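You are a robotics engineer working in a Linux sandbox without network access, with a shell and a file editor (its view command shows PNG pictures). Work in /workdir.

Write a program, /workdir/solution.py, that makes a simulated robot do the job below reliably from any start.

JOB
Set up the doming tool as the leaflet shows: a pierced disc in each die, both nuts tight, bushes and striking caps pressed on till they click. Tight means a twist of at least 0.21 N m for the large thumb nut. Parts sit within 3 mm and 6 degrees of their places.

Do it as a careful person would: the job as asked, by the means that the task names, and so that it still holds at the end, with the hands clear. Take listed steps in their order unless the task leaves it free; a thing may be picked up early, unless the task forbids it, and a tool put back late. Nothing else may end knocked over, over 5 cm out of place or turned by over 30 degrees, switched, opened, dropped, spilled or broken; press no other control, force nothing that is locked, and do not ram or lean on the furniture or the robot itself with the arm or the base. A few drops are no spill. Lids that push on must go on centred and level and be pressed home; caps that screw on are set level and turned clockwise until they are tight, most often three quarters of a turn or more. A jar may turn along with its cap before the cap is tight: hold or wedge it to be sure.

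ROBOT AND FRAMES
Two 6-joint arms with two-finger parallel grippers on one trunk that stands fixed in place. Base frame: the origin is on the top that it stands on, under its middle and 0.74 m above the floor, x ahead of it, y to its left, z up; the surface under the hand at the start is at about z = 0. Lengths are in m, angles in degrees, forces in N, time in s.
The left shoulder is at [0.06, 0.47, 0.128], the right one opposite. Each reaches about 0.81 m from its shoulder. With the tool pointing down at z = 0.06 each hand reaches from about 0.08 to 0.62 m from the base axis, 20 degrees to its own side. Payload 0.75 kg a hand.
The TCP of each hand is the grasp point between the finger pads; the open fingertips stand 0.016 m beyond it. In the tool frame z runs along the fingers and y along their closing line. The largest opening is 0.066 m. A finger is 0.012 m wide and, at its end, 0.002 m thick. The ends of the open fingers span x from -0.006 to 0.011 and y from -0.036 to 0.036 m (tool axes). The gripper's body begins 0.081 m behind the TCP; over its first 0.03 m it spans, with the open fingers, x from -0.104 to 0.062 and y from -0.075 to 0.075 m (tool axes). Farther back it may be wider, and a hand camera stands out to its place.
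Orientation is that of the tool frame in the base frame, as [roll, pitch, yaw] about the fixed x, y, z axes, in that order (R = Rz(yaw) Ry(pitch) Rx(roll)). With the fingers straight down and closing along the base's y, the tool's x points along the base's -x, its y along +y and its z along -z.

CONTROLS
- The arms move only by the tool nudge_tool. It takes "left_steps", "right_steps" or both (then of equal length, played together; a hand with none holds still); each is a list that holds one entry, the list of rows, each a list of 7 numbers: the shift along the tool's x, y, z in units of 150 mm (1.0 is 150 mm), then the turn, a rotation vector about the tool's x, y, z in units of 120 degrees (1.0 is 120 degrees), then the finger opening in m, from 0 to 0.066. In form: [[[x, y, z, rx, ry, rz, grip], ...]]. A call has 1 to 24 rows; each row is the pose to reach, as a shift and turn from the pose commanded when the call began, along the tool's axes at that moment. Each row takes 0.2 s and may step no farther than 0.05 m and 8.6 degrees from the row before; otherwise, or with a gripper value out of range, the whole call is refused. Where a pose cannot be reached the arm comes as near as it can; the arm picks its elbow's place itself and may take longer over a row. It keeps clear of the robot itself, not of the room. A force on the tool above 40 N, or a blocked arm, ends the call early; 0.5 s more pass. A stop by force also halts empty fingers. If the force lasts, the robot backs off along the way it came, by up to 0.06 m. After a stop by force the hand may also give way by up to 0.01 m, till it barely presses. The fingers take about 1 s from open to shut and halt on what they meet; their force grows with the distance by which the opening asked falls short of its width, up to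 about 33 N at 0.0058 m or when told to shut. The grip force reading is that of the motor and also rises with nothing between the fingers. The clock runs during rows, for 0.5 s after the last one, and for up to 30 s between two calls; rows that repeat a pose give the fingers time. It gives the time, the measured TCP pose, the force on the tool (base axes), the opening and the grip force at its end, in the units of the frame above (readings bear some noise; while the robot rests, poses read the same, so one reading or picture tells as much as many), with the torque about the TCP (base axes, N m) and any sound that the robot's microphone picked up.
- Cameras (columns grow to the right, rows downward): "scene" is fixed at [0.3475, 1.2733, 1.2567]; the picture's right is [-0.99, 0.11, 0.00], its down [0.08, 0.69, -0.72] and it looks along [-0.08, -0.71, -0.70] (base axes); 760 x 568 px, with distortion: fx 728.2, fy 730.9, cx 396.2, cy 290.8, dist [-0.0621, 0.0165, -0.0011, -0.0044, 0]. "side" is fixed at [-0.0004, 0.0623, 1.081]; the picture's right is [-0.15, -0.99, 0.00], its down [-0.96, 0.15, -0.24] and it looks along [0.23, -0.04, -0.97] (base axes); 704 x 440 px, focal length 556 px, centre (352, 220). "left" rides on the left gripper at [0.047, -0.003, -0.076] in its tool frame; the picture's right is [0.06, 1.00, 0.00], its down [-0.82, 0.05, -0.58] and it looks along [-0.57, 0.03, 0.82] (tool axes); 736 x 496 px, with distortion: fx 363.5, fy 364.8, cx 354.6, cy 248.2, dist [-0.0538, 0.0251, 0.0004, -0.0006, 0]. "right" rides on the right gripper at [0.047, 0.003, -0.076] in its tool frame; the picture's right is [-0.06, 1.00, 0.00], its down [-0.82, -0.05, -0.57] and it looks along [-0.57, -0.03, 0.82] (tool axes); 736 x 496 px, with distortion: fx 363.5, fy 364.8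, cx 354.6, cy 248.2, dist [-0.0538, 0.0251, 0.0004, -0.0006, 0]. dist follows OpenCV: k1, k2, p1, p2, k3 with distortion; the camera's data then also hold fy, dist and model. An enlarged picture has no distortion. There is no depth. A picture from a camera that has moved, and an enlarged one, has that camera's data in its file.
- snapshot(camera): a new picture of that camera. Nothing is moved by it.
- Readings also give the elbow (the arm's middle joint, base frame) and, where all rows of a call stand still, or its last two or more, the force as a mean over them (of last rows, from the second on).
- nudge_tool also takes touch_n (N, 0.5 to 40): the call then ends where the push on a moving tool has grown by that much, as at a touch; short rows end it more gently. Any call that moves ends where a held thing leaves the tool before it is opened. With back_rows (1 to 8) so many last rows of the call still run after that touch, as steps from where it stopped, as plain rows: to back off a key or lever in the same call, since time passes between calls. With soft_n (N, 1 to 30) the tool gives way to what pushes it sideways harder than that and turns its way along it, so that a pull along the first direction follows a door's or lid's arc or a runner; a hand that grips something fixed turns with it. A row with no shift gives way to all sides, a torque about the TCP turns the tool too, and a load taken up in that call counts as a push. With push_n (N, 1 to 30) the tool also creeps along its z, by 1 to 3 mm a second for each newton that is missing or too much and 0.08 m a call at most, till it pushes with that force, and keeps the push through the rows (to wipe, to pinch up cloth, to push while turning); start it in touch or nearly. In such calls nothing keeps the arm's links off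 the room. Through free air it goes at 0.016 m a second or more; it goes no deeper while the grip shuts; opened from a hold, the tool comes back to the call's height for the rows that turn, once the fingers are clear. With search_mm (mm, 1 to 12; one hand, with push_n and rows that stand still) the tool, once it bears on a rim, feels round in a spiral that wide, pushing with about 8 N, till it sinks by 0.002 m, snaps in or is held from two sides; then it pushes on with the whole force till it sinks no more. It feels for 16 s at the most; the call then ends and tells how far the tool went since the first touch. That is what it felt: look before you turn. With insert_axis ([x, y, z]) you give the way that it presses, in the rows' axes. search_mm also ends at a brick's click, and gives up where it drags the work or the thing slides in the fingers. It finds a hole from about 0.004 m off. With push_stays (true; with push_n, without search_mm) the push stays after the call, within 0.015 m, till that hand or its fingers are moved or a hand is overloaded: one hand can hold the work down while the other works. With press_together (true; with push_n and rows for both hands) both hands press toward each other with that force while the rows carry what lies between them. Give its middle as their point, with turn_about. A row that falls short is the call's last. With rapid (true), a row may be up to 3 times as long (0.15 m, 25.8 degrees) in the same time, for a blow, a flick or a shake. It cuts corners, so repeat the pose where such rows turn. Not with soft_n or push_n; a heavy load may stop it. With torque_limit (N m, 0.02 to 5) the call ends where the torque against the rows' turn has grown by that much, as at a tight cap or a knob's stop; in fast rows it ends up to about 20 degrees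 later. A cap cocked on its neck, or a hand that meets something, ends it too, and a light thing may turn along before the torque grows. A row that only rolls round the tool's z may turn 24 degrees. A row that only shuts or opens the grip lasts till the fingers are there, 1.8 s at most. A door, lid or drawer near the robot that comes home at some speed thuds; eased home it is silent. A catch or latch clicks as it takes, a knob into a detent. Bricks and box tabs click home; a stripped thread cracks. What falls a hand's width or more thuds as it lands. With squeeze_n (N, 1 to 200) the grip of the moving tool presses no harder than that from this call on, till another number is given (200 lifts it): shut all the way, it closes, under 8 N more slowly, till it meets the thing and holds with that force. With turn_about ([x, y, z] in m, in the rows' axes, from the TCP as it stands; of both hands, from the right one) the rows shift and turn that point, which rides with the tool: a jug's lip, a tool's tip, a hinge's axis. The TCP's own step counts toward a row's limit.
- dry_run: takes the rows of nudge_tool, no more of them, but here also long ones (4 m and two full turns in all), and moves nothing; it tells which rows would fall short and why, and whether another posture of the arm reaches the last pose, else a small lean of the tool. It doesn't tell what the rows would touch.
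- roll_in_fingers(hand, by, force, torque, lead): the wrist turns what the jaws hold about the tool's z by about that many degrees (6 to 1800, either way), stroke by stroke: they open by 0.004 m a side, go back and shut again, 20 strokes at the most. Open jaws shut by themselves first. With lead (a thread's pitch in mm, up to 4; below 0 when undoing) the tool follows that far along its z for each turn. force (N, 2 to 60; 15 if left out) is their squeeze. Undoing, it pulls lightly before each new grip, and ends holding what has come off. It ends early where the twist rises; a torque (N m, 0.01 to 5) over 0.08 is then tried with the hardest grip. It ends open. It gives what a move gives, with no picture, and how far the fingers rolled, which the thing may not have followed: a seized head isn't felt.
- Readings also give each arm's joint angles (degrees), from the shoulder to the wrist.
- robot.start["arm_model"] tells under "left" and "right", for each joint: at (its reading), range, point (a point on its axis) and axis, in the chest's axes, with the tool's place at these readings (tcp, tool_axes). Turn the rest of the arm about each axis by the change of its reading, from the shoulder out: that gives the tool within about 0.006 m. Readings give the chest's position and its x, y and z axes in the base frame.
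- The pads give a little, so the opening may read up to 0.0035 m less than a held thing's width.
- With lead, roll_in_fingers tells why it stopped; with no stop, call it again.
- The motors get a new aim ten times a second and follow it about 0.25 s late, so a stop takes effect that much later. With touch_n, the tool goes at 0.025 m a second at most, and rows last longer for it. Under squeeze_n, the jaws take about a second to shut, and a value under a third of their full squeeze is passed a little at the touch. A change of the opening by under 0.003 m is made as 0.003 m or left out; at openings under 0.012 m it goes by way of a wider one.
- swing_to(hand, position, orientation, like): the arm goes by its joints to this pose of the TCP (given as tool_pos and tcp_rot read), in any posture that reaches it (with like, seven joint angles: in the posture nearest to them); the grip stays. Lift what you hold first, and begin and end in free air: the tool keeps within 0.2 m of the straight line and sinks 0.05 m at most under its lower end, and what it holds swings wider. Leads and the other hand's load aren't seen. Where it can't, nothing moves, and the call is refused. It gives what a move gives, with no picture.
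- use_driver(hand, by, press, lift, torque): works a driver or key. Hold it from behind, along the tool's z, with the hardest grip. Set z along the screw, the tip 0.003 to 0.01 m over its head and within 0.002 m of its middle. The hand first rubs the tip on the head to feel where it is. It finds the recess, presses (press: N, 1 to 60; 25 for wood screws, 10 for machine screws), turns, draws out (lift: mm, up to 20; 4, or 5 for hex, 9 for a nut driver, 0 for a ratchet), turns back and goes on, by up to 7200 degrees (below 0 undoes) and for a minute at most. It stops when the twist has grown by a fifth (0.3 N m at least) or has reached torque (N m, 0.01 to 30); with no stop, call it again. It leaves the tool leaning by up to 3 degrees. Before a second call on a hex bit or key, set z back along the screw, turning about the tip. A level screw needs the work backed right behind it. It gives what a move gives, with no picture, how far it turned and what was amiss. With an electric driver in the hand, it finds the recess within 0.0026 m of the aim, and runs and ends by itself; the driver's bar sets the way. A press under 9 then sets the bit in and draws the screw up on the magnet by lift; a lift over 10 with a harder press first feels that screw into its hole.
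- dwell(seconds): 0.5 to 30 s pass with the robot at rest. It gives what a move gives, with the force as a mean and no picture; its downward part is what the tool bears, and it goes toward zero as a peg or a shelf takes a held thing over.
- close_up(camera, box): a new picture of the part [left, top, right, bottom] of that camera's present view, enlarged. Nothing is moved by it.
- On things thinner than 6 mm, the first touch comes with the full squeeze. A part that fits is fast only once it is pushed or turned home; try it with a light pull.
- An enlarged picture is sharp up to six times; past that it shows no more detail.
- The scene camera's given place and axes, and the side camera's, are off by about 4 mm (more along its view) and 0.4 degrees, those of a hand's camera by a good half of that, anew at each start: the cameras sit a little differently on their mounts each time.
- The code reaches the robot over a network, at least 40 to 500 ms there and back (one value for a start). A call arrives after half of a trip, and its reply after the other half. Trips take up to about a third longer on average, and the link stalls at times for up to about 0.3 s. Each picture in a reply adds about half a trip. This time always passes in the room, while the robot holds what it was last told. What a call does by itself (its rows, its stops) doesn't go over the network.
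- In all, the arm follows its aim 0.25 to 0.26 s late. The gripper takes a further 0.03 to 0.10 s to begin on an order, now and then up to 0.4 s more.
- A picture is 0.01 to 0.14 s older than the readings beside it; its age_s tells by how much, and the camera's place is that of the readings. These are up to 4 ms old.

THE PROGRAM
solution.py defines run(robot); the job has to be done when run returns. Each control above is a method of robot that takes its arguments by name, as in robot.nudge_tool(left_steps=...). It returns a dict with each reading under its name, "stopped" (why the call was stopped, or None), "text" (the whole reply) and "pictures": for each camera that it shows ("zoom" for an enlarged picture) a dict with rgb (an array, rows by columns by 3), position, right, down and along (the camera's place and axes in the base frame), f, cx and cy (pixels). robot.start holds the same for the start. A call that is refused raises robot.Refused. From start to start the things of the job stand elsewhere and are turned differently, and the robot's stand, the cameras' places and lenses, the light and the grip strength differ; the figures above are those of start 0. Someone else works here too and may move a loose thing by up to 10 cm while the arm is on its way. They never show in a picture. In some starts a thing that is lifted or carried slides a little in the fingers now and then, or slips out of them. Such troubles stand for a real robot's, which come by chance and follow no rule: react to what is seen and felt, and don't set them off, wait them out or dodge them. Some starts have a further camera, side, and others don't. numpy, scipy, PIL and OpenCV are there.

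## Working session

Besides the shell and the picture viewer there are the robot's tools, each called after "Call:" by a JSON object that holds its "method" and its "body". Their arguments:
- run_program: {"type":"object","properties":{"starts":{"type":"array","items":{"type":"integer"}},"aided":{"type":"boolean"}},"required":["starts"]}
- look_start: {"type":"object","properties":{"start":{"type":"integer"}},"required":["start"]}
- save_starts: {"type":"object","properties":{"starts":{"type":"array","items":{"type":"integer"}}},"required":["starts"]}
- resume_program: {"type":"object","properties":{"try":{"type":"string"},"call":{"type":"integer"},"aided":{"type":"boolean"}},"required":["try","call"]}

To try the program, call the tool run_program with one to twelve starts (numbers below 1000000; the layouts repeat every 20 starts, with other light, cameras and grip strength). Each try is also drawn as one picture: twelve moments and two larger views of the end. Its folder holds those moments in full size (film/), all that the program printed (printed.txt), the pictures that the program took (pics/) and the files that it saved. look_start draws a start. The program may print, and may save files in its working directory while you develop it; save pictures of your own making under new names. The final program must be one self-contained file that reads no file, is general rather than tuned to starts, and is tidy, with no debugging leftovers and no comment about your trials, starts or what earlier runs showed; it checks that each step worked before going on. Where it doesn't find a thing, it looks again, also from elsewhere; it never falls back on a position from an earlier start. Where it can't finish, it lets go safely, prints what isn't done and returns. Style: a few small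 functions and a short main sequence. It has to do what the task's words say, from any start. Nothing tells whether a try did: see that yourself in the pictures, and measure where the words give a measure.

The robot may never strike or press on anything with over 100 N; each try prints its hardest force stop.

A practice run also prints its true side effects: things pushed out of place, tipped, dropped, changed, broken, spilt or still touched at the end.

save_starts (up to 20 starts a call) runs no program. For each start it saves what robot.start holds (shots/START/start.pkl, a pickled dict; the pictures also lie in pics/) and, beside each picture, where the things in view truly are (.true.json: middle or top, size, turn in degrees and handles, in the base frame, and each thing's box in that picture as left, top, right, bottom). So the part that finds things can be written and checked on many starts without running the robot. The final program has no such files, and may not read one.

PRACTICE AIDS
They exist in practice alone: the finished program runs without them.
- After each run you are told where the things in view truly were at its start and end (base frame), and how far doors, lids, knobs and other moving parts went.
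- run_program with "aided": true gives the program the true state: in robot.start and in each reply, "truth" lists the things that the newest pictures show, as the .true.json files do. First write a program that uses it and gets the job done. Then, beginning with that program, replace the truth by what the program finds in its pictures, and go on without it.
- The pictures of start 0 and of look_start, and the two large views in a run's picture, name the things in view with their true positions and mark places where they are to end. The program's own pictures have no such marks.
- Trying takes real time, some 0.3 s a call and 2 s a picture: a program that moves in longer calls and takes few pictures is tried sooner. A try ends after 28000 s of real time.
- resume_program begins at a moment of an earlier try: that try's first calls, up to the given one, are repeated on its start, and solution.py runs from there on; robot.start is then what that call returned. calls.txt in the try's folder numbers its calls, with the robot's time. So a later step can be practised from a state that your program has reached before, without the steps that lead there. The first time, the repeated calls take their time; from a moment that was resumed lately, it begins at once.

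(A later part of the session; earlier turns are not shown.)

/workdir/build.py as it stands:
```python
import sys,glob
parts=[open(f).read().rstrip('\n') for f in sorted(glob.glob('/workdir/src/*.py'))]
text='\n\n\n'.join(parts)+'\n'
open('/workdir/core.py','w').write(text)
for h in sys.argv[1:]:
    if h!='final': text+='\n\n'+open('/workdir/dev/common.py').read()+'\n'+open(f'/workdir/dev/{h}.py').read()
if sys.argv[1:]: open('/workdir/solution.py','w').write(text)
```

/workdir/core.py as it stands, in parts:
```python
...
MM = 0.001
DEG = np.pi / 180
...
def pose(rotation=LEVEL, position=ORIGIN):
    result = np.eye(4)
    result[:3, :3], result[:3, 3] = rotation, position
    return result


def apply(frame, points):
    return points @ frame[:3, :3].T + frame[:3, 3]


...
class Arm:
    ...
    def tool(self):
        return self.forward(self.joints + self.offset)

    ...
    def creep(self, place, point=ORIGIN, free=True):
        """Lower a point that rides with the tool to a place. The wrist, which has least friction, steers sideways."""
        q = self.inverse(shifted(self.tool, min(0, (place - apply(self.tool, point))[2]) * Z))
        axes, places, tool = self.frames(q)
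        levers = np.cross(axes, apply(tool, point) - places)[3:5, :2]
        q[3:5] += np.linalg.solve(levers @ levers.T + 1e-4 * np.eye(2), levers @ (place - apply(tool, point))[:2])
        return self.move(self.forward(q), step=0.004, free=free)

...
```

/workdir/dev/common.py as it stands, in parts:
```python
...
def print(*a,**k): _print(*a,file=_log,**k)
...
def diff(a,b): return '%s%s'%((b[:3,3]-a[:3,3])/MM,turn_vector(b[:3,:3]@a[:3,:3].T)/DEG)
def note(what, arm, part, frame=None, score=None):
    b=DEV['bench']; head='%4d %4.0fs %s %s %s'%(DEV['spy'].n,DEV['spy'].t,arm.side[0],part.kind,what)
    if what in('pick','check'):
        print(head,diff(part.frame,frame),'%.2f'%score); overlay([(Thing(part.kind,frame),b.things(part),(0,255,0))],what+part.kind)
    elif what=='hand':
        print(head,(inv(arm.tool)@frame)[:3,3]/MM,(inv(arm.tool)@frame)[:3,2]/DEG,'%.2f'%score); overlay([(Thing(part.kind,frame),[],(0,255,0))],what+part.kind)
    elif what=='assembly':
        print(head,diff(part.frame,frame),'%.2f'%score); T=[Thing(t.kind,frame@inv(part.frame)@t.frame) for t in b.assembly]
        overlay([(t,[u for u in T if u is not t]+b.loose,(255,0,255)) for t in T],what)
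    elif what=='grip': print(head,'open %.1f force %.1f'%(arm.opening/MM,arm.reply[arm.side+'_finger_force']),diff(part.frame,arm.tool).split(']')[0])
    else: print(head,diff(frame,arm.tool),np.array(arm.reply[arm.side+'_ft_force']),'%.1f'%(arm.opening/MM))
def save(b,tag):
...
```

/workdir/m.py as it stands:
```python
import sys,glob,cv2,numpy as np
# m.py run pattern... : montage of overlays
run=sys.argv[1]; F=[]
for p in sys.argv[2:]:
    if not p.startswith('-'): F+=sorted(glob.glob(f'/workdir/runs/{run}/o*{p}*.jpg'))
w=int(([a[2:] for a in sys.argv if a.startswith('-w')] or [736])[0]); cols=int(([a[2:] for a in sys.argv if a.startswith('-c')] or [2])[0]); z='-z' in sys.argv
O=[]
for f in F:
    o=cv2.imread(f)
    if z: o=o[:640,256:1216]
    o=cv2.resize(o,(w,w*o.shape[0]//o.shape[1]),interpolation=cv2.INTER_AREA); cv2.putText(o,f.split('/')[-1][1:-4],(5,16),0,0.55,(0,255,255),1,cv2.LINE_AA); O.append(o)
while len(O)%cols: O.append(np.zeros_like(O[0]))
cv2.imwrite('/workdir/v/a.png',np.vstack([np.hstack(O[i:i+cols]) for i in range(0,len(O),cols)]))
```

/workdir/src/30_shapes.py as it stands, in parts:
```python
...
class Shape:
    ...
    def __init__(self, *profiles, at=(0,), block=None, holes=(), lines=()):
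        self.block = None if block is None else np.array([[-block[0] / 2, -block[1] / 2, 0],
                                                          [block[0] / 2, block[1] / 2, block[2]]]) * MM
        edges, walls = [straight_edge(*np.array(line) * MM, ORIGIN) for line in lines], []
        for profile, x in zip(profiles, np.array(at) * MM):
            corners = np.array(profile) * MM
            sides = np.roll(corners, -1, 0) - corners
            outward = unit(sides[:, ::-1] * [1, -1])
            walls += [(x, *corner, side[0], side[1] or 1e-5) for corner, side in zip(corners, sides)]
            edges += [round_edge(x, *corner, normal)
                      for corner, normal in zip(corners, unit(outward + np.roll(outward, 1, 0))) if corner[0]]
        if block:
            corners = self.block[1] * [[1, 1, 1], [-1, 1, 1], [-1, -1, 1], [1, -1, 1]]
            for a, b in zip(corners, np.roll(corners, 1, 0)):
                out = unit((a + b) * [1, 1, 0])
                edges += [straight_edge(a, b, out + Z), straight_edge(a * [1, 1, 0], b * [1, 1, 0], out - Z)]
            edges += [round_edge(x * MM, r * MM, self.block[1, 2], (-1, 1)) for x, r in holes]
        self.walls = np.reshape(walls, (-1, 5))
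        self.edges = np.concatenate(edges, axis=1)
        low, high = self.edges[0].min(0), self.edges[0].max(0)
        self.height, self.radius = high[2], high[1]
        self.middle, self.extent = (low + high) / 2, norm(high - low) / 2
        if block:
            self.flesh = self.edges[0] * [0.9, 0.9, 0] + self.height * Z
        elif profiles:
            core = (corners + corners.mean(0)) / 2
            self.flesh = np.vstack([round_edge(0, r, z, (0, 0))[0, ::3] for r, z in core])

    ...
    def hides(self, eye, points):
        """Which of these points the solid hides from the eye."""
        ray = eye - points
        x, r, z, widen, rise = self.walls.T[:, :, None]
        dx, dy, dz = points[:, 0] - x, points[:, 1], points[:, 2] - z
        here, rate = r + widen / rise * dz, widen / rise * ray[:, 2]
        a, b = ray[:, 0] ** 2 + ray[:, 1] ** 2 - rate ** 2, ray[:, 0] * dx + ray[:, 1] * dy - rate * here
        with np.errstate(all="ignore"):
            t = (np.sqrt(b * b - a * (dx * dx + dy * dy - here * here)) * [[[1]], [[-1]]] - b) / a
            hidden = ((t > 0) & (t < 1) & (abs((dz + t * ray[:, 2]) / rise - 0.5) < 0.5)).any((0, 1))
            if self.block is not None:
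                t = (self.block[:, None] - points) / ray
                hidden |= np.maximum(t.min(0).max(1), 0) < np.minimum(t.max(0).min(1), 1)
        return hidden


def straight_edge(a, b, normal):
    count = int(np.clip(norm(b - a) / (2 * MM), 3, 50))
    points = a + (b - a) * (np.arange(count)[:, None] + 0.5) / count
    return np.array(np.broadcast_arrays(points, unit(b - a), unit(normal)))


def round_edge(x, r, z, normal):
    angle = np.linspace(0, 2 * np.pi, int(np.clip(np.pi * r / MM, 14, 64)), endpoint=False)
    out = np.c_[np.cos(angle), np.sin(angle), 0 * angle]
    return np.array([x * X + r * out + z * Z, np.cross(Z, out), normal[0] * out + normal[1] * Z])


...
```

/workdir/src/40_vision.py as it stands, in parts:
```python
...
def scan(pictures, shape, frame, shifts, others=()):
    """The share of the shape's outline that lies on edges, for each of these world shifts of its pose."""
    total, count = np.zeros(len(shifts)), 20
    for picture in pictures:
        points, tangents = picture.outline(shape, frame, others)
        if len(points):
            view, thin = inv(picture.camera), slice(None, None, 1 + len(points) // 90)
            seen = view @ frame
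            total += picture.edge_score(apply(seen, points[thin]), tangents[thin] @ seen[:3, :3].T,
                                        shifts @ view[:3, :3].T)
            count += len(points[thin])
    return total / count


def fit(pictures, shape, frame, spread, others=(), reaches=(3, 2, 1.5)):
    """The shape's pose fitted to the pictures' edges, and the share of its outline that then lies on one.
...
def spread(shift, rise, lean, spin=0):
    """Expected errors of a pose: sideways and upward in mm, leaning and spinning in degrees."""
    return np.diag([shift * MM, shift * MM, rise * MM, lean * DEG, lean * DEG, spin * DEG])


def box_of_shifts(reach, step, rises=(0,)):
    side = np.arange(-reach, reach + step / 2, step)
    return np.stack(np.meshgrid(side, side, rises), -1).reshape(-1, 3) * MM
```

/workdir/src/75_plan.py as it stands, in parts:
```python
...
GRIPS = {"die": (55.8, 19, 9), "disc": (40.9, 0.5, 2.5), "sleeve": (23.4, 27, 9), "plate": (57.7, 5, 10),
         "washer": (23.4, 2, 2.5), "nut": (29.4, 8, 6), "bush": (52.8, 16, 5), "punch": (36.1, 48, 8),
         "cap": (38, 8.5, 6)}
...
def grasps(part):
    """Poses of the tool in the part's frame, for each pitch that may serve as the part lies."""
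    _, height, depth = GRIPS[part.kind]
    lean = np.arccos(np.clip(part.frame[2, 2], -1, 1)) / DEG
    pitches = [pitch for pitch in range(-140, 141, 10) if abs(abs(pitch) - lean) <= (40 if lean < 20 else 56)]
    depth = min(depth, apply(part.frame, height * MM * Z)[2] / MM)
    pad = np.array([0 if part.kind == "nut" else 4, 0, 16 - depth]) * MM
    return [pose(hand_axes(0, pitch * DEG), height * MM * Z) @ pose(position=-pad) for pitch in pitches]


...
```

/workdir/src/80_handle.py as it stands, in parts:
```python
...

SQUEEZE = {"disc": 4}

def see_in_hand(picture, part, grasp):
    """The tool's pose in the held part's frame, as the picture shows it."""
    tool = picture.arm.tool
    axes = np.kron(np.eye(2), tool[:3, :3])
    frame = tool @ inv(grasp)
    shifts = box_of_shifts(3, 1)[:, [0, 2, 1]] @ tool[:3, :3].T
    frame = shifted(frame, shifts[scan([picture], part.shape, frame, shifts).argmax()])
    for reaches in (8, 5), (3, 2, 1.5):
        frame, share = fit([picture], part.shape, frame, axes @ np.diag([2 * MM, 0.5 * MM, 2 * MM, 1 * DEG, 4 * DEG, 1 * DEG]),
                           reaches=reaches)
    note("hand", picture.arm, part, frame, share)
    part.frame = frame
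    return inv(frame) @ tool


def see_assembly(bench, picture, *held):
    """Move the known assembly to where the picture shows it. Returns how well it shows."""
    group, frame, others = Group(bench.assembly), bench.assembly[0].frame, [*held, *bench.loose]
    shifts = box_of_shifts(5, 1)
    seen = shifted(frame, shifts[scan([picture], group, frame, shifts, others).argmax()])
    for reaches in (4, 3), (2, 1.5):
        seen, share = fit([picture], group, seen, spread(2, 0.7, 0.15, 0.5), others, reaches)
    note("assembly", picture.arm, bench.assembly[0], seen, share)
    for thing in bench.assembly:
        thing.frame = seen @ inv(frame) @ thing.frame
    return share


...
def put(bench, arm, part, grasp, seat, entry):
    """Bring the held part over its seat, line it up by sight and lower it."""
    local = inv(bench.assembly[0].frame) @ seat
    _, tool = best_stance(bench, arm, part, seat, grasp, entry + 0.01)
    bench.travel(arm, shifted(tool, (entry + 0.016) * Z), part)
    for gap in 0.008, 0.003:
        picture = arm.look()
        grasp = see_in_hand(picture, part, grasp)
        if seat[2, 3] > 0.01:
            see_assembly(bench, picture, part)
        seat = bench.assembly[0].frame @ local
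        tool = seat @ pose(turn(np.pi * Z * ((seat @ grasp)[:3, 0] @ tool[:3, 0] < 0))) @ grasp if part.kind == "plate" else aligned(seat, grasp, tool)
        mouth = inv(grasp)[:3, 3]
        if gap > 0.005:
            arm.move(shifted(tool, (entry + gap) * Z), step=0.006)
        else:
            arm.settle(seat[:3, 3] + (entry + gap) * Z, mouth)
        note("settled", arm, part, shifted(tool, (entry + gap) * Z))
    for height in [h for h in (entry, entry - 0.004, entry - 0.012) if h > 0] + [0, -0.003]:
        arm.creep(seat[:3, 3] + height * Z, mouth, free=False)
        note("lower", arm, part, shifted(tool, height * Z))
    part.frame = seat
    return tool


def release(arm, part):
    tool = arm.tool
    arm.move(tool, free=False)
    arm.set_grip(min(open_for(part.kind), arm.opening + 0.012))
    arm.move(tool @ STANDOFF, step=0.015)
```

```bash
cd /workdir && cat runs/016_start0/log.txt; python3 m.py 016_start0 plate washer -c4 -w400
```

```text
 198  292s r plate pick [0.8 0.1 0.1][0.6 0.3 0.1] 1.37
 201  297s r plate grip open 57.3 force 32.9 [ 3.9 -0.6  9.3
 205  304s r plate hand [ 2.6 -1.  10.1] [  0.3  -0.3 -57.3] 0.79
 205  304s r bolster assembly [-5. -5.  0.][0. 0. 0.] 0.00
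 206  306s r plate settled [-0.4 -0.9 -1.7][-0.3  0.1 -0.3] [10.2 17.1 -1.9] 57.3
 207  306s r plate hand [ 2.5 -1.1  9.9] [  0.2  -0.3 -57.3] 0.78
 207  306s r bolster assembly [-5. -5.  0.][0. 0. 0.] 0.00
 208  307s r plate settled [ 0.2  0.6 -0.2][-1.4  1.2 -0.3] [4.4 5.3 1.8] 57.3
 209  308s r plate lower [-0.1  0.7  0.8][-1.3  1.2 -0.3] [3.3 4.  1.5] 57.7
 210  309s r plate lower [-0.1  0.7  4.3][-1.3  1.2 -0.3] [4.3 8.4 6.7] 57.3
 211  311s r plate lower [ 0.1  0.9 12. ][-0.7  0.8 -0.4] [ 2.5  5.  13.6] 57.3
 212  314s r plate lower [ 2.   4.3 23.7][ 1.  -0.4 -0.2] [ 1.6  2.1 19.9] 55.4
 213  316s r plate lower [ 1.7  4.3 25.4][ 2.1 -1.3 -0.1] [-1.8 -3.2 18.4] 55.0
 217  320s r bolster assembly [ 5.4 -1.6 -0.6][-0.   0.   0.1] 0.28
 217  320s r plate check [1.1 3.8 1.1][0.3 0.5 0.3] 0.65
== checkpoint 217 plate 04:35:13
 222  330s l washer pick [0.2 0.1 0.7][-0.7 -0.4  0. ] 1.07
 225  334s l washer grip open 22.6 force 33.3 [ 2.8 -3.  13.5
 229  340s l washer hand [ 3.5 -0.1 15.5] [ -3.4  -0.2 -57.2] 0.58
 229  340s l bolster assembly [-1.8 -1.8  0.3][ 0.  -0.   0.2] 0.27
 230  342s l washer settled [-0.1  0.7 -0.6][ 0.   0.2 -0.2] [  7.2 -11.5   0.6] 22.6
 231  342s l washer hand [ 3.3 -0.2 16.2] [ -4.5  -0.3 -57.1] 0.55
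 231  342s l bolster assembly [ 2.   4.6 -0.3][ 0.1 -0.1 -0.2] 0.35
 235  347s l washer settled [ 0.4 -0.7 -1.8][ 1.5  0.4 -0.1] [-0.8  2.6  4.3] 22.6
 236  348s l washer lower [ 0.6 -1.9  1.2][ 1.1  0.3 -0.1] [ 4.1 -5.7  9.6] 22.6
 237  349s l washer lower [ 0.6 -1.9  5.2][ 0.9  0.1 -0.1] [ 2.2 -2.3 12.6] 22.6
 238  350s l washer lower [ 0.5 -1.8 13.4][ 0.4 -0.3  0.2] [-0.7  0.9 19.7] 22.6
 239  352s l washer lower [ 0.2 -1.3 23. ][-0.8 -1.2  0.5] [-5.6  8.9 27. ] 22.6
 240  355s l washer lower [-0.  -1.  26.3][-2.2 -2.3  0.7] [-4.6  6.5 34.3] 22.6
 244  358s l bolster assembly [1.9 4.4 0.1][-0. -0. -0.] 0.34
 244  358s l washer check [-1.6  5.6 -0.7][-0.2  0.1 -0. ] 0.43
== checkpoint 244 washer 04:35:57
 247  365s l washer pick [0.9 0.2 0.4][-0.2  0.4  0. ] 1.06
 250  370s l washer grip open 22.2 force 33.0 [ 3.3 -1.2 14.9
 254  377s l washer hand [ 1.7  0.  17.8] [  0.6  -0.2 -57.3] 0.57
 255  379s l washer settled [-0.4  1.5 -2.7][0.6 0.2 0.1] [-1.7  6.   1.6] 22.2
 256  379s l washer hand [ 1.4  0.1 18.4] [  1.7  -0.2 -57.3] 0.58
 259  382s l washer settled [-0.1 -0.3 -2.2][-0.9 -0.   0.4] [ 1.8 -4.5  0.8] 22.2
 260  383s l washer lower [-0.2  1.4  0.6][-0.4  0.2  0.5] [-0.5 -0.1  2.4] 22.2
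 261  384s l washer lower [-0.1  1.1  1.6][-0.4  0.2  0.5] [0.  0.2 3.2] 22.2
 265  388s l washer check [-0.7  2.8  0.7][-0.7 -0.4 -0. ] 1.13
== checkpoint 265 washer 04:36:22
 270  401s r washer pick [ 0.1 -0.2  0.3][ 0.6 -0.2  0.1] 1.11
 276  409s r washer grip open 22.6 force 33.3 [-6.9  6.9 16.9
 280  414s r washer hand [ 2.9 -0.4 19. ] [ -1.2  -1.4 -57.3] 0.54
 280  414s r bolster assembly [-3.   5.6 -0.2][ 0.1 -0.   0.5] 0.45
 281  416s r washer settled [-0.3  0.3 -2.2][-0.2  0.1  0.1] [2.  1.8 3. ] 22.6
 282  416s r washer hand [ 3.5 -0.6 18.9] [ -2.8  -1.6 -57.2] 0.55
 282  416s r bolster assembly [-0.2 -1.  -0.2][ 0.  -0.1 -0.1] 0.44
 285  419s r washer settled [ 0.7  0.9 -1.4][-1.5  1.3  0.2] [ 0.7 -1.3  2.7] 22.6
 286  420s r washer lower [ 0.2  1.  -0.5][-1.7  1.5  0.2] [1.2 0.3 4.1] 22.6
 287  421s r washer lower [0.3 1.4 3.3][-1.6  1.5  0.2] [ 3.5  3.4 10.7] 22.6
 288  423s r washer lower [0.3 2.  9.8][-1.4  1.   0.2] [-1.7 -0.6 13.8] 22.6
 289  425s r washer lower [ 3.6  0.1 10.2][-1.1  0.5 -0. ] [ 1.8 -1.5 16.5] 10.9
 290  426s r washer lower [ 3.8  0.2 13. ][-0.4  0.4 -0.5] [ 1.4 -2.3 19.3] 10.9
 294  430s r bolster assembly [ 2.2 -0.3  0. ][ 0.2 -0.1 -0.2] 0.35
 294  430s r washer check [ 2.6 -0.9 -0.4][ 0.2 -0.   0. ] 0.29
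== checkpoint 294 washer 04:37:02
```

```bash
cd /workdir && python3 - <<'E'
s=open('src/30_shapes.py').read()
s=s.replace('''                hidden |= np.maximum(t.min(0).max(1), 0) < np.minimum(t.max(0).min(1), 1)
        return hidden
''','''                ends = np.array([np.maximum(t.min(0).max(1), 0), np.minimum(t.max(0).min(1), 1)])
                inside, spots = ends[0] < ends[1], (points + ends[..., None] * ray)[..., :2]
                for x, r in self.holes:
                    inside &= norm(spots - [x, 0], axis=-1).max(0) > r
                covered |= inside
        return covered
''').replace("            hidden = ((t > 0)","            covered = ((t > 0)")
s=s.replace("        edges, walls = [straight_edge(","        self.holes = np.array(holes) * MM\n        edges, walls = [straight_edge(")
s=s.replace("edges += [round_edge(x * MM, r * MM, self.block[1, 2], (-1, 1)) for x, r in holes]","edges += [round_edge(x, r, self.block[1, 2], (-1, 1)) for x, r in self.holes]")
open('src/30_shapes.py','w').write(s)

s=open('src/40_vision.py').read()
s=s.replace("    return total / count\n\n\ndef fit","    return total / count - 0.002 * norm(shifts, axis=1) / MM\n\n\ndef fit")
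open('src/40_vision.py','w').write(s)

s=open('src/80_handle.py').read()
s=s.replace("spread(2, 0.7, 0.15, 0.5)","spread(1, 0.3, 0.02, 0.15)")
s=s.replace('SQUEEZE = {"disc": 4}','SQUEEZE = {"disc": 4, "washer": 10}')
s=s.replace("np.diag([2 * MM, 0.5 * MM, 2 * MM, 1 * DEG, 4 * DEG, 1 * DEG])","np.diag([1 * MM, 0.3 * MM, 0.4 * MM, 0.3 * DEG, 2 * DEG, 0.3 * DEG])")
s=s.replace("shifts = box_of_shifts(3, 1)[:, [0, 2, 1]] @ tool[:3, :3].T","shifts = np.arange(-4, 5)[:, None] * MM * tool[:3, 0]")
s=s.replace("for reaches in (8, 5), (3, 2, 1.5):\n        frame, share = fit([picture], part.shape, frame, axes","for reaches in (5, 3), (2, 1.5):\n        frame, share = fit([picture], part.shape, frame, axes")
a=s.index("    for height in [h for"); b=s.index("def release")
s=s[:a]+'''    ok = lower(arm, part, seat[:3, 3], mouth, entry)
    part.frame = seat
    return mouth


def lower(arm, part, seat, mouth, entry):
    """Let the held part down, gently where it enters. Returns how far above its seat it comes to a stop."""
    height, stalls = (apply(arm.tool, mouth) - seat)[2], 0
    while stalls < 2 and height > 0.5 * MM:
        step = (4 + 3 * stalls) * MM if height > entry - 4 * MM or stalls else 14 * MM
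        arm.creep(seat + max(height - step, -(2 + 2 * stalls) * MM) * Z, mouth, free=False)
        before, height = height, (apply(arm.tool, mouth) - seat)[2]
        stalls = stalls + 1 if before - height < 1 * MM else 0
        note("lower", arm, part, pose(arm.tool[:3, :3], seat) @ pose(position=-mouth))
    return height


'''+s[b:]
open('src/80_handle.py','w').write(s)

s=open('src/75_plan.py').read()
s=s.replace('"washer": (23.4, 2, 2.5)','"washer": (23.4, 2, 4.5)')
s=s.replace("    depth = min(depth, apply(part.frame, height * MM * Z)[2] / MM)\n","    depth = min(depth, apply(part.frame, height * MM * Z)[2] / MM - 1)\n")
open('src/75_plan.py','w').write(s)
s=open('dev/common.py').read()
s=s.replace("    else: print(head,diff(frame,arm.tool)","    elif what=='lower': print(head,diff(frame,arm.tool).split(']')[0],'Fz %.0f'%arm.reply[arm.side+'_ft_force'][2],'%.1f'%(arm.opening/MM))\n    else: print(head,diff(frame,arm.tool)")
open('dev/common.py','w').write(s)
E
python3 build.py e1
```

```text
(no output)
```

Call:
{"method": "resume_program", "body": {"try": "010_start0", "call": 193}}

```text
start 0: the program ran to its end; ended at 460 s after 124 calls; force stops 0; side effects: none; picture: runs/017_start0/film.png
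truly, at the start (base frame, m): die bolster middle [0.328, -0.013, 0.046], turned -89.0 degrees; guide plate middle [0.333, -0.365, 0.026], turned -5.0 degrees; cup die middle [0.43, 0.332, 0.024], turned -90.0 degrees; pierced disc middle [0.35, 0.355, 0.024], turned -90.0 degrees; post sleeve middle [0.355, 0.178, 0.03], turned 39.0 degrees; thick washer middle [0.285, 0.365, 0.021], turned -90.0 degrees; doming punch middle [0.409, -0.11, 0.018], turned 175.0 degrees; cup die middle [0.43, 0.228, 0.024], turned -90.0 degrees; pierced disc middle [0.35, 0.28, 0.024], turned -90.0 degrees; post sleeve middle [0.257, 0.184, 0.03], turned 41.0 degrees; thick washer middle [0.285, 0.25, 0.021], turned -90.0 degrees; doming punch middle [0.429, -0.288, 0.044], turned -95.0 degrees; large thumb nut middle [0.243, 0.325, 0.017], turned -90.0 degrees; guide bush middle [0.334, -0.2, 0.02], turned -140.0 degrees; striking cap middle [0.235, -0.18, 0.019], turned 144.0 degrees; large thumb nut middle [0.404, 0.151, 0.008], turned 11.0 degrees
truly, at the end (base frame, m): die bolster middle [0.328, -0.013, 0.046], turned -89.0 degrees; guide plate middle [0.328, -0.014, 0.065], turned 91.0 degrees; cup die middle [0.329, -0.05, 0.033], turned -120.0 degrees; pierced disc middle [0.329, -0.05, 0.046], turned -15.0 degrees; post sleeve middle [0.327, 0.084, 0.039], turned 25.0 degrees; thick washer middle [0.331, -0.111, 0.072], turned -137.0 degrees; doming punch middle [0.409, -0.11, 0.018], turned 175.0 degrees; cup die middle [0.327, 0.022, 0.033], turned -90.0 degrees; pierced disc middle [0.326, 0.022, 0.046], turned -117.0 degrees; post sleeve middle [0.33, -0.111, 0.039], turned 55.0 degrees; thick washer middle [0.327, 0.084, 0.072], turned -106.0 degrees; doming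 punch middle [0.429, -0.288, 0.044], turned -95.0 degrees; large thumb nut middle [0.243, 0.325, 0.017], turned -90.0 degrees; guide bush middle [0.334, -0.2, 0.02], turned -140.0 degrees; striking cap middle [0.235, -0.18, 0.019], turned 144.0 degrees; large thumb nut middle [0.404, 0.151, 0.008], turned 11.0 degrees
```

```bash
cd /workdir && cat runs/017_start0/log.txt; python3 m.py 017_start0 plate washer assem -c4 -w400
```

```text
 198  292s r plate pick [0.7 0.3 0.6][0.5 0.3 0. ] 1.37
 201  297s r plate grip open 57.3 force 33.2 [2.8 0.  9.4
 205  304s r plate hand [ 1.7 -1.  10.6] [  0.3   0.2 -57.3] 0.73
 205  304s r bolster assembly [ 0.6 -0.3  0.3][0.  0.  0.4] 0.65
 206  305s r plate settled [ 0.1  0.4 -1.5][-0.   0.1  0.2] [ 8.  16.6 -1.5] 57.3
 207  305s r plate hand [ 1.1 -1.2 10.3] [  0.5   0.1 -57.3] 0.77
 207  305s r bolster assembly [0.1 0.7 0.1][-0.  0. -0.] 0.67
 211  310s r plate settled [ 0.6 -0.8 -2. ][-0.  -0.   0.3] [3.6 7.1 0.4] 57.3
 212  311s r plate lower [ 1.  -0.4 30.  Fz 2 57.3
 213  312s r plate lower [ 0.7 -0.4 27.5 Fz 1 57.3
 214  313s r plate lower [ 0.6 -0.3 24.9 Fz 1 57.3
 215  315s r plate lower [ 1.   0.4 14.2 Fz 2 57.3
 216  317s r plate lower [0.4 0.4 5.2 Fz 4 57.3
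 217  318s r plate lower [0.2 0.5 1.2 Fz 2 57.3
 218  319s r plate lower [0.2 0.4 1.  Fz 2 57.3
 219  320s r plate lower [0.2 0.3 0.8 Fz 2 57.3
 223  324s r bolster assembly [-0.6 -0.3 -0.4][-0.  0. -0.] 0.61
 223  324s r plate check [ 0.1 -0.8  0.8][-0.2  0.8  0. ] 1.29
== checkpoint 223 plate 04:39:24
 228  336s l washer pick [0.1 0.1 1.2][-0.7 -0.8 -0. ] 1.07
 231  341s l washer grip open 23.0 force 8.8 [ 1.5 -2.2 12.1
 235  348s l washer hand [ 2.5  0.1 13.4] [ -2.4  -0.1 -57.2] 0.52
 236  350s l washer settled [ 0.8  0.8 -1.2][ 0.2  0.1 -0. ] [  3.9 -11.5  -2.8] 23.0
 237  350s l washer hand [ 2.5  0.  13.4] [ -4.3  -0.1 -57.1] 0.58
 241  354s l washer settled [-0.7  0.1  0. ][1.7 0.3 0.2] [-0.1  2.4  7.2] 23.0
 242  355s l washer lower [-0.3 -0.6  3.  Fz 12 23.0
 243  356s l washer lower [-0.2 -1.5  2.9 Fz 16 23.0
 247  360s l washer check [ 0.2 -1.9  0. ][-0.5 -0.1 -0. ] 1.02
== checkpoint 247 washer 04:39:54
 250  364s l washer pick [-0.1  0.3  0.3][-0.6 -0.  -0. ] 1.10
 253  370s l washer grip open 23.0 force 8.6 [ 1.  -3.  15.9
 257  375s l washer hand [ 3.7  0.  16.5] [ -2.2  -0.  -57.3] 0.49
 257  375s l bolster assembly [-0.1 -0.3 -0.3][-0.   0.  -0.3] 0.73
 258  376s l washer settled [ 0.1  0.2 -0.8][-0.   0.1 -0.1] [  6.5 -11.5   0.4] 23.0
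 259  376s l washer hand [ 3.3  0.2 16.6] [ -4.7  -0.  -57.1] 0.51
 259  376s l bolster assembly [ 0.  -0.   0.3][0.  0.  0.1] 0.64
 261  379s l washer settled [ 0.2 -0.6 -1.3][ 1.8  1.4 -0.3] [ 0.7 -1.   2.7] 23.0
 262  380s l washer lower [ 0.6  1.3 17.5 Fz 1 23.0
 263  381s l washer lower [ 0.2  0.5 12.6 Fz 4 23.0
 264  383s l washer lower [0.2 0.1 0.8 Fz 9 23.0
 265  384s l washer lower [0.3 0.1 0.8 Fz 12 23.0
 266  385s l washer lower [0.4 0.1 0.8 Fz 13 23.0
 270  388s l bolster assembly [-0.1  0.3  0.1][-0.  -0.  -0.1] 0.70
 270  388s l washer check [ 0.2 -0.1  0.1][ 0.8  0.6 -0. ] 1.10
== checkpoint 270 washer 04:40:27
 273  396s l washer pick [1.1 0.  0. ][-0.2  0.3  0. ] 1.09
 276  402s l washer grip open 23.0 force 7.8 [ 2.6 -1.1 11.2
 280  409s l washer hand [ 1.8  0.3 12.4] [ -0.2  -0.5 -57.3] 0.52
 281  411s l washer settled [ 0.5  0.6 -2.1][0.4 0.1 0.2] [  3.8 -13.2  -1.7] 23.0
 282  411s l washer hand [ 1.5  0.3 12.4] [ -0.4  -0.5 -57.3] 0.55
 286  415s l washer settled [1.  0.5 1. ][0.  0.7 1. ] [-0.1  2.7  9.2] 23.0
 287  416s l washer lower [0.8 0.4 4.  Fz 15 23.0
 288  418s l washer lower [0.8 0.5 4.  Fz 19 23.0
 292  421s l washer check [-0.4  1.3 -0.2][ 0.1  0.1 -0. ] 1.05
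== checkpoint 292 washer 04:40:57
 297  434s r washer pick [ 0.3 -0.1  0.3][0.7 0.  0. ] 1.12
 300  439s r washer grip open 23.0 force 8.2 [-4.   4.1 17.4
 304  445s r washer hand [ 3.3 -0.5 17.7] [ -0.7  -0.1 -57.3] 0.42
 304  445s r bolster assembly [ 0.7 -0.3  0. ][0.  0.  0.2] 0.73
 305  446s r washer settled [-0.3  0.2  0.6][-0.2  0.   0.2] [ 7.2 10.4  0.5] 22.6
 306  446s r washer hand [ 3.2 -0.7 17.5] [ -0.5  -0.1 -57.3] 0.49
 306  446s r bolster assembly [0.1 0.1 0.2][0.  0.  0.1] 0.75
 310  451s r washer settled [-0.3  0.  -3.7][ 0.4 -0.2  0.3] [-0.8 -1.7  1.5] 22.6
 311  452s r washer lower [ 0.3  0.5 17.  Fz 4 22.6
 312  454s r washer lower [0.5 0.2 2.2 Fz 4 22.6
 313  456s r washer lower [ 0.2  0.7 -0.6 Fz 6 22.6
 317  459s r bolster assembly [-0.4 -0.1  0.1][0.  0.  0.1] 0.72
 317  459s r washer check [ 0.2 -0.4  1.7][ 1.  -0.4 -0. ] 1.15
== checkpoint 317 washer 04:41:36
```

```bash
cd /workdir && ls && wc -l src/*.py dev/*.py && cat src/10_geometry.py src/20_arm.py
```

```text
__pycache__
build.py
core.py
core0.py
dev
devlib.py
kin.py
m.py
old
ortho.py
pics
runs
sheet.py
shots
solution.py
src
start0
t0.py
t1.py
t2.py
t3.py
t4.py
t5.py
t6.py
tp.py
truth.py
v
x1.py
x2.py
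xlib.py
   54 src/10_geometry.py
  153 src/20_arm.py
  178 src/30_shapes.py
  170 src/40_vision.py
  144 src/50_calibrate.py
  126 src/60_find.py
  116 src/70_bench.py
  119 src/75_plan.py
  115 src/80_handle.py
   59 dev/common.py
   17 dev/e1.py
   11 dev/e2.py
   35 dev/survey.py
 1297 total
from collections import namedtuple
from functools import cached_property
from itertools import product

import cv2
import numpy as np
from numpy.linalg import inv, norm
from scipy.ndimage import gaussian_filter, maximum_filter
from scipy.spatial.transform import Rotation

MM = 0.001
DEG = np.pi / 180
X, Y, Z = np.eye(3)
ORIGIN = np.zeros(3)
LEVEL = np.eye(3)


# ---------------------------------------------------------------- geometry

def unit(v):
    return v / np.maximum(norm(v, axis=-1, keepdims=True), 1e-12)


def turn(vector):
    """Rotation matrix of a rotation vector (or of an array of them)."""
    return Rotation.from_rotvec(vector).as_matrix()


def turn_vector(rotation):
    return Rotation.from_matrix(rotation).as_rotvec()


def pose(rotation=LEVEL, position=ORIGIN):
    result = np.eye(4)
    result[:3, :3], result[:3, 3] = rotation, position
    return result


def apply(frame, points):
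    return points @ frame[:3, :3].T + frame[:3, 3]


def shifted(frame, offset):
    return pose(position=offset) @ frame


def nudged(frame, twist):
    """The frame shifted by twist[:3] and turned about its own origin by twist[3:]."""
    return pose(turn(twist[3:]) @ frame[:3, :3], frame[:3, 3] + twist[:3])


def hand_axes(heading, pitch=0.0):
    """Fingers down, hand camera looking toward `heading`, tips swung that way by `pitch`."""
    return turn(heading * Z) @ turn((np.pi - pitch) * Y)
# ---------------------------------------------------------------- arms

UPPER_ARM, FOREARM, HAND_LENGTH = np.array([0.05955, 0, 0.3]), 0.3, 0.2
JOINT_LOW = np.array([-170, -100, 27, -150, 15, -166]) * DEG
JOINT_HIGH = np.array([170, 66, 172, 150, 120, 166]) * DEG
STIFFNESS = np.array([43, 252, 249, 10.4, 37, 10.4])
SLACK = np.array([0.31, 0.12, 0.46, 0.13, 0.12, 0.3]) * DEG
WIDE_OPEN = 0.066


class Arm:
    """One arm. Poses are true ones: `offset` holds what the joints truly have beyond their readings."""

    def __init__(self, robot, side):
        self.robot, self.side, self.sign = robot, side, 1 if side == "left" else -1
        self.shoulder = np.add(robot.start["arm_model"][side]["point"][1], robot.start["chest position"])
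        self.offset = np.zeros(6)
        self.grip = WIDE_OPEN
        self.take(robot.start)
        self.forget_aim()
        self.given_mount = inv(self.forward(self.joints)) @ camera_pose(robot.start["pictures"][side])
        self.mount = self.given_mount

    def frames(self, q):
        """Axis and place of each joint, and the tool's pose."""
        rotation, place, axes, places = LEVEL, self.shoulder, [], []
        links = ORIGIN, UPPER_ARM, FOREARM * X, ORIGIN, ORIGIN, HAND_LENGTH * X
        turns = turn(np.array([Z, Y, Y, X, Y, X]) * (q - [0, 0, np.pi / 2, 0, 0, 0])[:, None])
        for axis, step, link in zip((Z, Y, Y, X, Y, X), turns, links):
            axes.append(rotation @ axis)
            places.append(place)
            rotation = rotation @ step
            place = place + rotation @ link
        return np.array(axes), np.array(places), pose(rotation @ [Z, Y, -X], place)

    def forward(self, q):
        return self.frames(q)[2]

    def inverse(self, tool):
        """Joint angles for a tool pose, elbow up; the arm is stretched out where it can't reach."""
        wrist = tool[:3, 3] - HAND_LENGTH * tool[:3, 2] - self.shoulder
        upper, span = norm(UPPER_ARM), norm(wrist)
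        corner = np.arccos(np.clip((span ** 2 - upper ** 2 - FOREARM ** 2) / (2 * upper * FOREARM), -1, 1))
        rise = np.arcsin(wrist[2] / span) + np.arctan2(FOREARM * np.sin(corner), upper + FOREARM * np.cos(corner))
        bend, azimuth = np.arctan2(UPPER_ARM[0], UPPER_ARM[2]), np.arctan2(wrist[1], wrist[0])
        w = (turn(azimuth * Z) @ turn((corner - rise) * Y)).T @ tool[:3, :3] @ [-Z, Y, X]
        return np.array([azimuth, np.pi / 2 - rise - bend, corner + bend, np.arctan2(w[1, 0], -w[2, 0]),
                         np.arccos(np.clip(w[0, 0], -1, 1)), np.arctan2(w[0, 1], w[0, 2])])

    def margin(self, tool):
        """How far the joints are from the ends of their useful range at this pose."""
        q = self.inverse(tool)
        return min((q - JOINT_LOW).min(), (JOINT_HIGH - q).min())

    def sag(self, q, push=ORIGIN):
        """How far the aim must lead the joints to bear the arm's weight and to give this push."""
        axes, places, tool = self.frames(q)
        torque = np.zeros(6)
        for joints, point, force in ((2, places[2], 5.2 * Z), (3, places[3], 4.0 * Z),
                                     (6, apply(tool, np.array([0, 0, -0.13])), 4.5 * Z), (6, tool[:3, 3], push)):
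            torque[:joints] += (axes * np.cross(point - places, force)).sum(1)[:joints]
        return torque / STIFFNESS

    def take(self, reply):
        axes = Rotation.from_euler("xyz", reply[self.side + "_tcp_rot"], degrees=True).as_matrix()
        self.joints = self.inverse(pose(axes, reply[self.side + "_tool_pos"]))
        self.opening = reply[self.side + "_opening"]
        self.reply = reply

    def forget_aim(self):
        """Guess the motors' aim anew, after the robot has moved it by itself."""
        self.aim = self.joints + self.sag(self.joints)

    @property
    def tool(self):
        return self.forward(self.joints + self.offset)

    def path(self, start, goal, step):
        """Joint readings along a straight line, with the wrist turning the way its joints allow."""
        q0, q1 = self.inverse(start), self.inverse(goal)
        swing = max(abs(q1 - q0)[3:].max(), norm(turn_vector(goal[:3, :3] @ start[:3, :3].T)))
        count = int(max(norm(goal[:3, 3] - start[:3, 3]) / step, swing / (7 * DEG))) + 1
        return [self.inverse(pose(self.forward(q0 + t * (q1 - q0))[:3, :3], (1 - t) * start[:3, 3] + t * goal[:3, 3]))
                - self.offset for t in np.arange(1, count + 1) / count]

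    def slack(self, q):
        """How far the aim must lead each joint to overcome its friction."""
        return SLACK + abs(self.sag(q)) * [0, 0.49, 0, 0, 0, 0]

    def move(self, *goals, step=0.04, push=ORIGIN, free=True):
        """Go through these poses, leading each joint by its sag and friction. False if the robot stopped short."""
        aims, before, last, start = [], self.joints, self.joints, self.tool
        lead = np.clip((self.aim - before - self.sag(before)) / self.slack(before), -1, 1)
        for goal in goals:
            for q in self.path(start, goal, step):
                moving = abs(q - last) > 0.04 * DEG
                lead, last = np.where(moving, np.sign(q - last), lead), np.where(moving, q, last)
                aims.append(q + self.sag(q, push) + lead * self.slack(q))
            start = goal
        if not self.send(aims + aims[-1:]):
            return False
        if free:
            resting, slack = self.joints + self.sag(self.joints), self.slack(self.joints)
            slid = lead * (self.joints - before) > 0.15 * DEG
            self.aim += 0.6 * slid * (resting + lead * slack - self.aim)
            self.aim = np.clip(self.aim, resting - slack, resting + slack)
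        return True

    def creep(self, place, point=ORIGIN, free=True):
        """Lower a point that rides with the tool to a place. The wrist, which has least friction, steers sideways."""
        q = self.inverse(shifted(self.tool, min(0, (place - apply(self.tool, point))[2]) * Z))
        axes, places, tool = self.frames(q)
        levers = np.cross(axes, apply(tool, point) - places)[3:5, :2]
        q[3:5] += np.linalg.solve(levers @ levers.T + 1e-4 * np.eye(2), levers @ (place - apply(tool, point))[:2])
        return self.move(self.forward(q), step=0.004, free=free)

    def settle(self, place, point=ORIGIN, tolerance=0.7 * MM):
        """Creep till the point is that near to the place."""
        for _ in range(4):
            self.creep(place, point)
            error = apply(self.tool, point) - place
            if norm(error[:2]) < tolerance and error[2] < tolerance:
                break

    def look(self):
        return Picture(self, self.robot.snapshot(camera=self.side)["pictures"][self.side])

    def send(self, aims, **options):
        """Play joint aims as rows of nudge_tool."""
        rows = [self.aim]
        for aim in aims:
            change = inv(self.forward(rows[-1])) @ self.forward(aim)
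            count = int(max(norm(change[:3, 3]) / 0.047, norm(turn_vector(change[:3, :3])) / (8.2 * DEG))) + 1
            rows += list(np.linspace(rows[-1], aim, count + 1)[1:])
        for first in range(1, len(rows), 24):
            batch, back = rows[first:first + 24], inv(self.forward(self.aim))
            steps = [back @ self.forward(aim) for aim in batch]
            steps = [np.r_[s[:3, 3] / 0.15, turn_vector(s[:3, :3]) / (120 * DEG), self.grip].tolist() for s in steps]
            self.take(self.robot.nudge_tool(**{self.side + "_steps": [steps]}, **options))
            self.aim = batch[-1].copy()
            if self.reply["stopped"]:
                self.forget_aim()
                return False
        return True

    def set_grip(self, opening, squeeze=200):
        self.grip = float(np.clip(opening, 0, WIDE_OPEN))
        self.send([self.aim], squeeze_n=squeeze)


def camera_pose(picture):
    axes = np.array([picture["right"], picture["down"], picture["along"]]).T
    return pose(turn(turn_vector(axes)), picture["position"])
```

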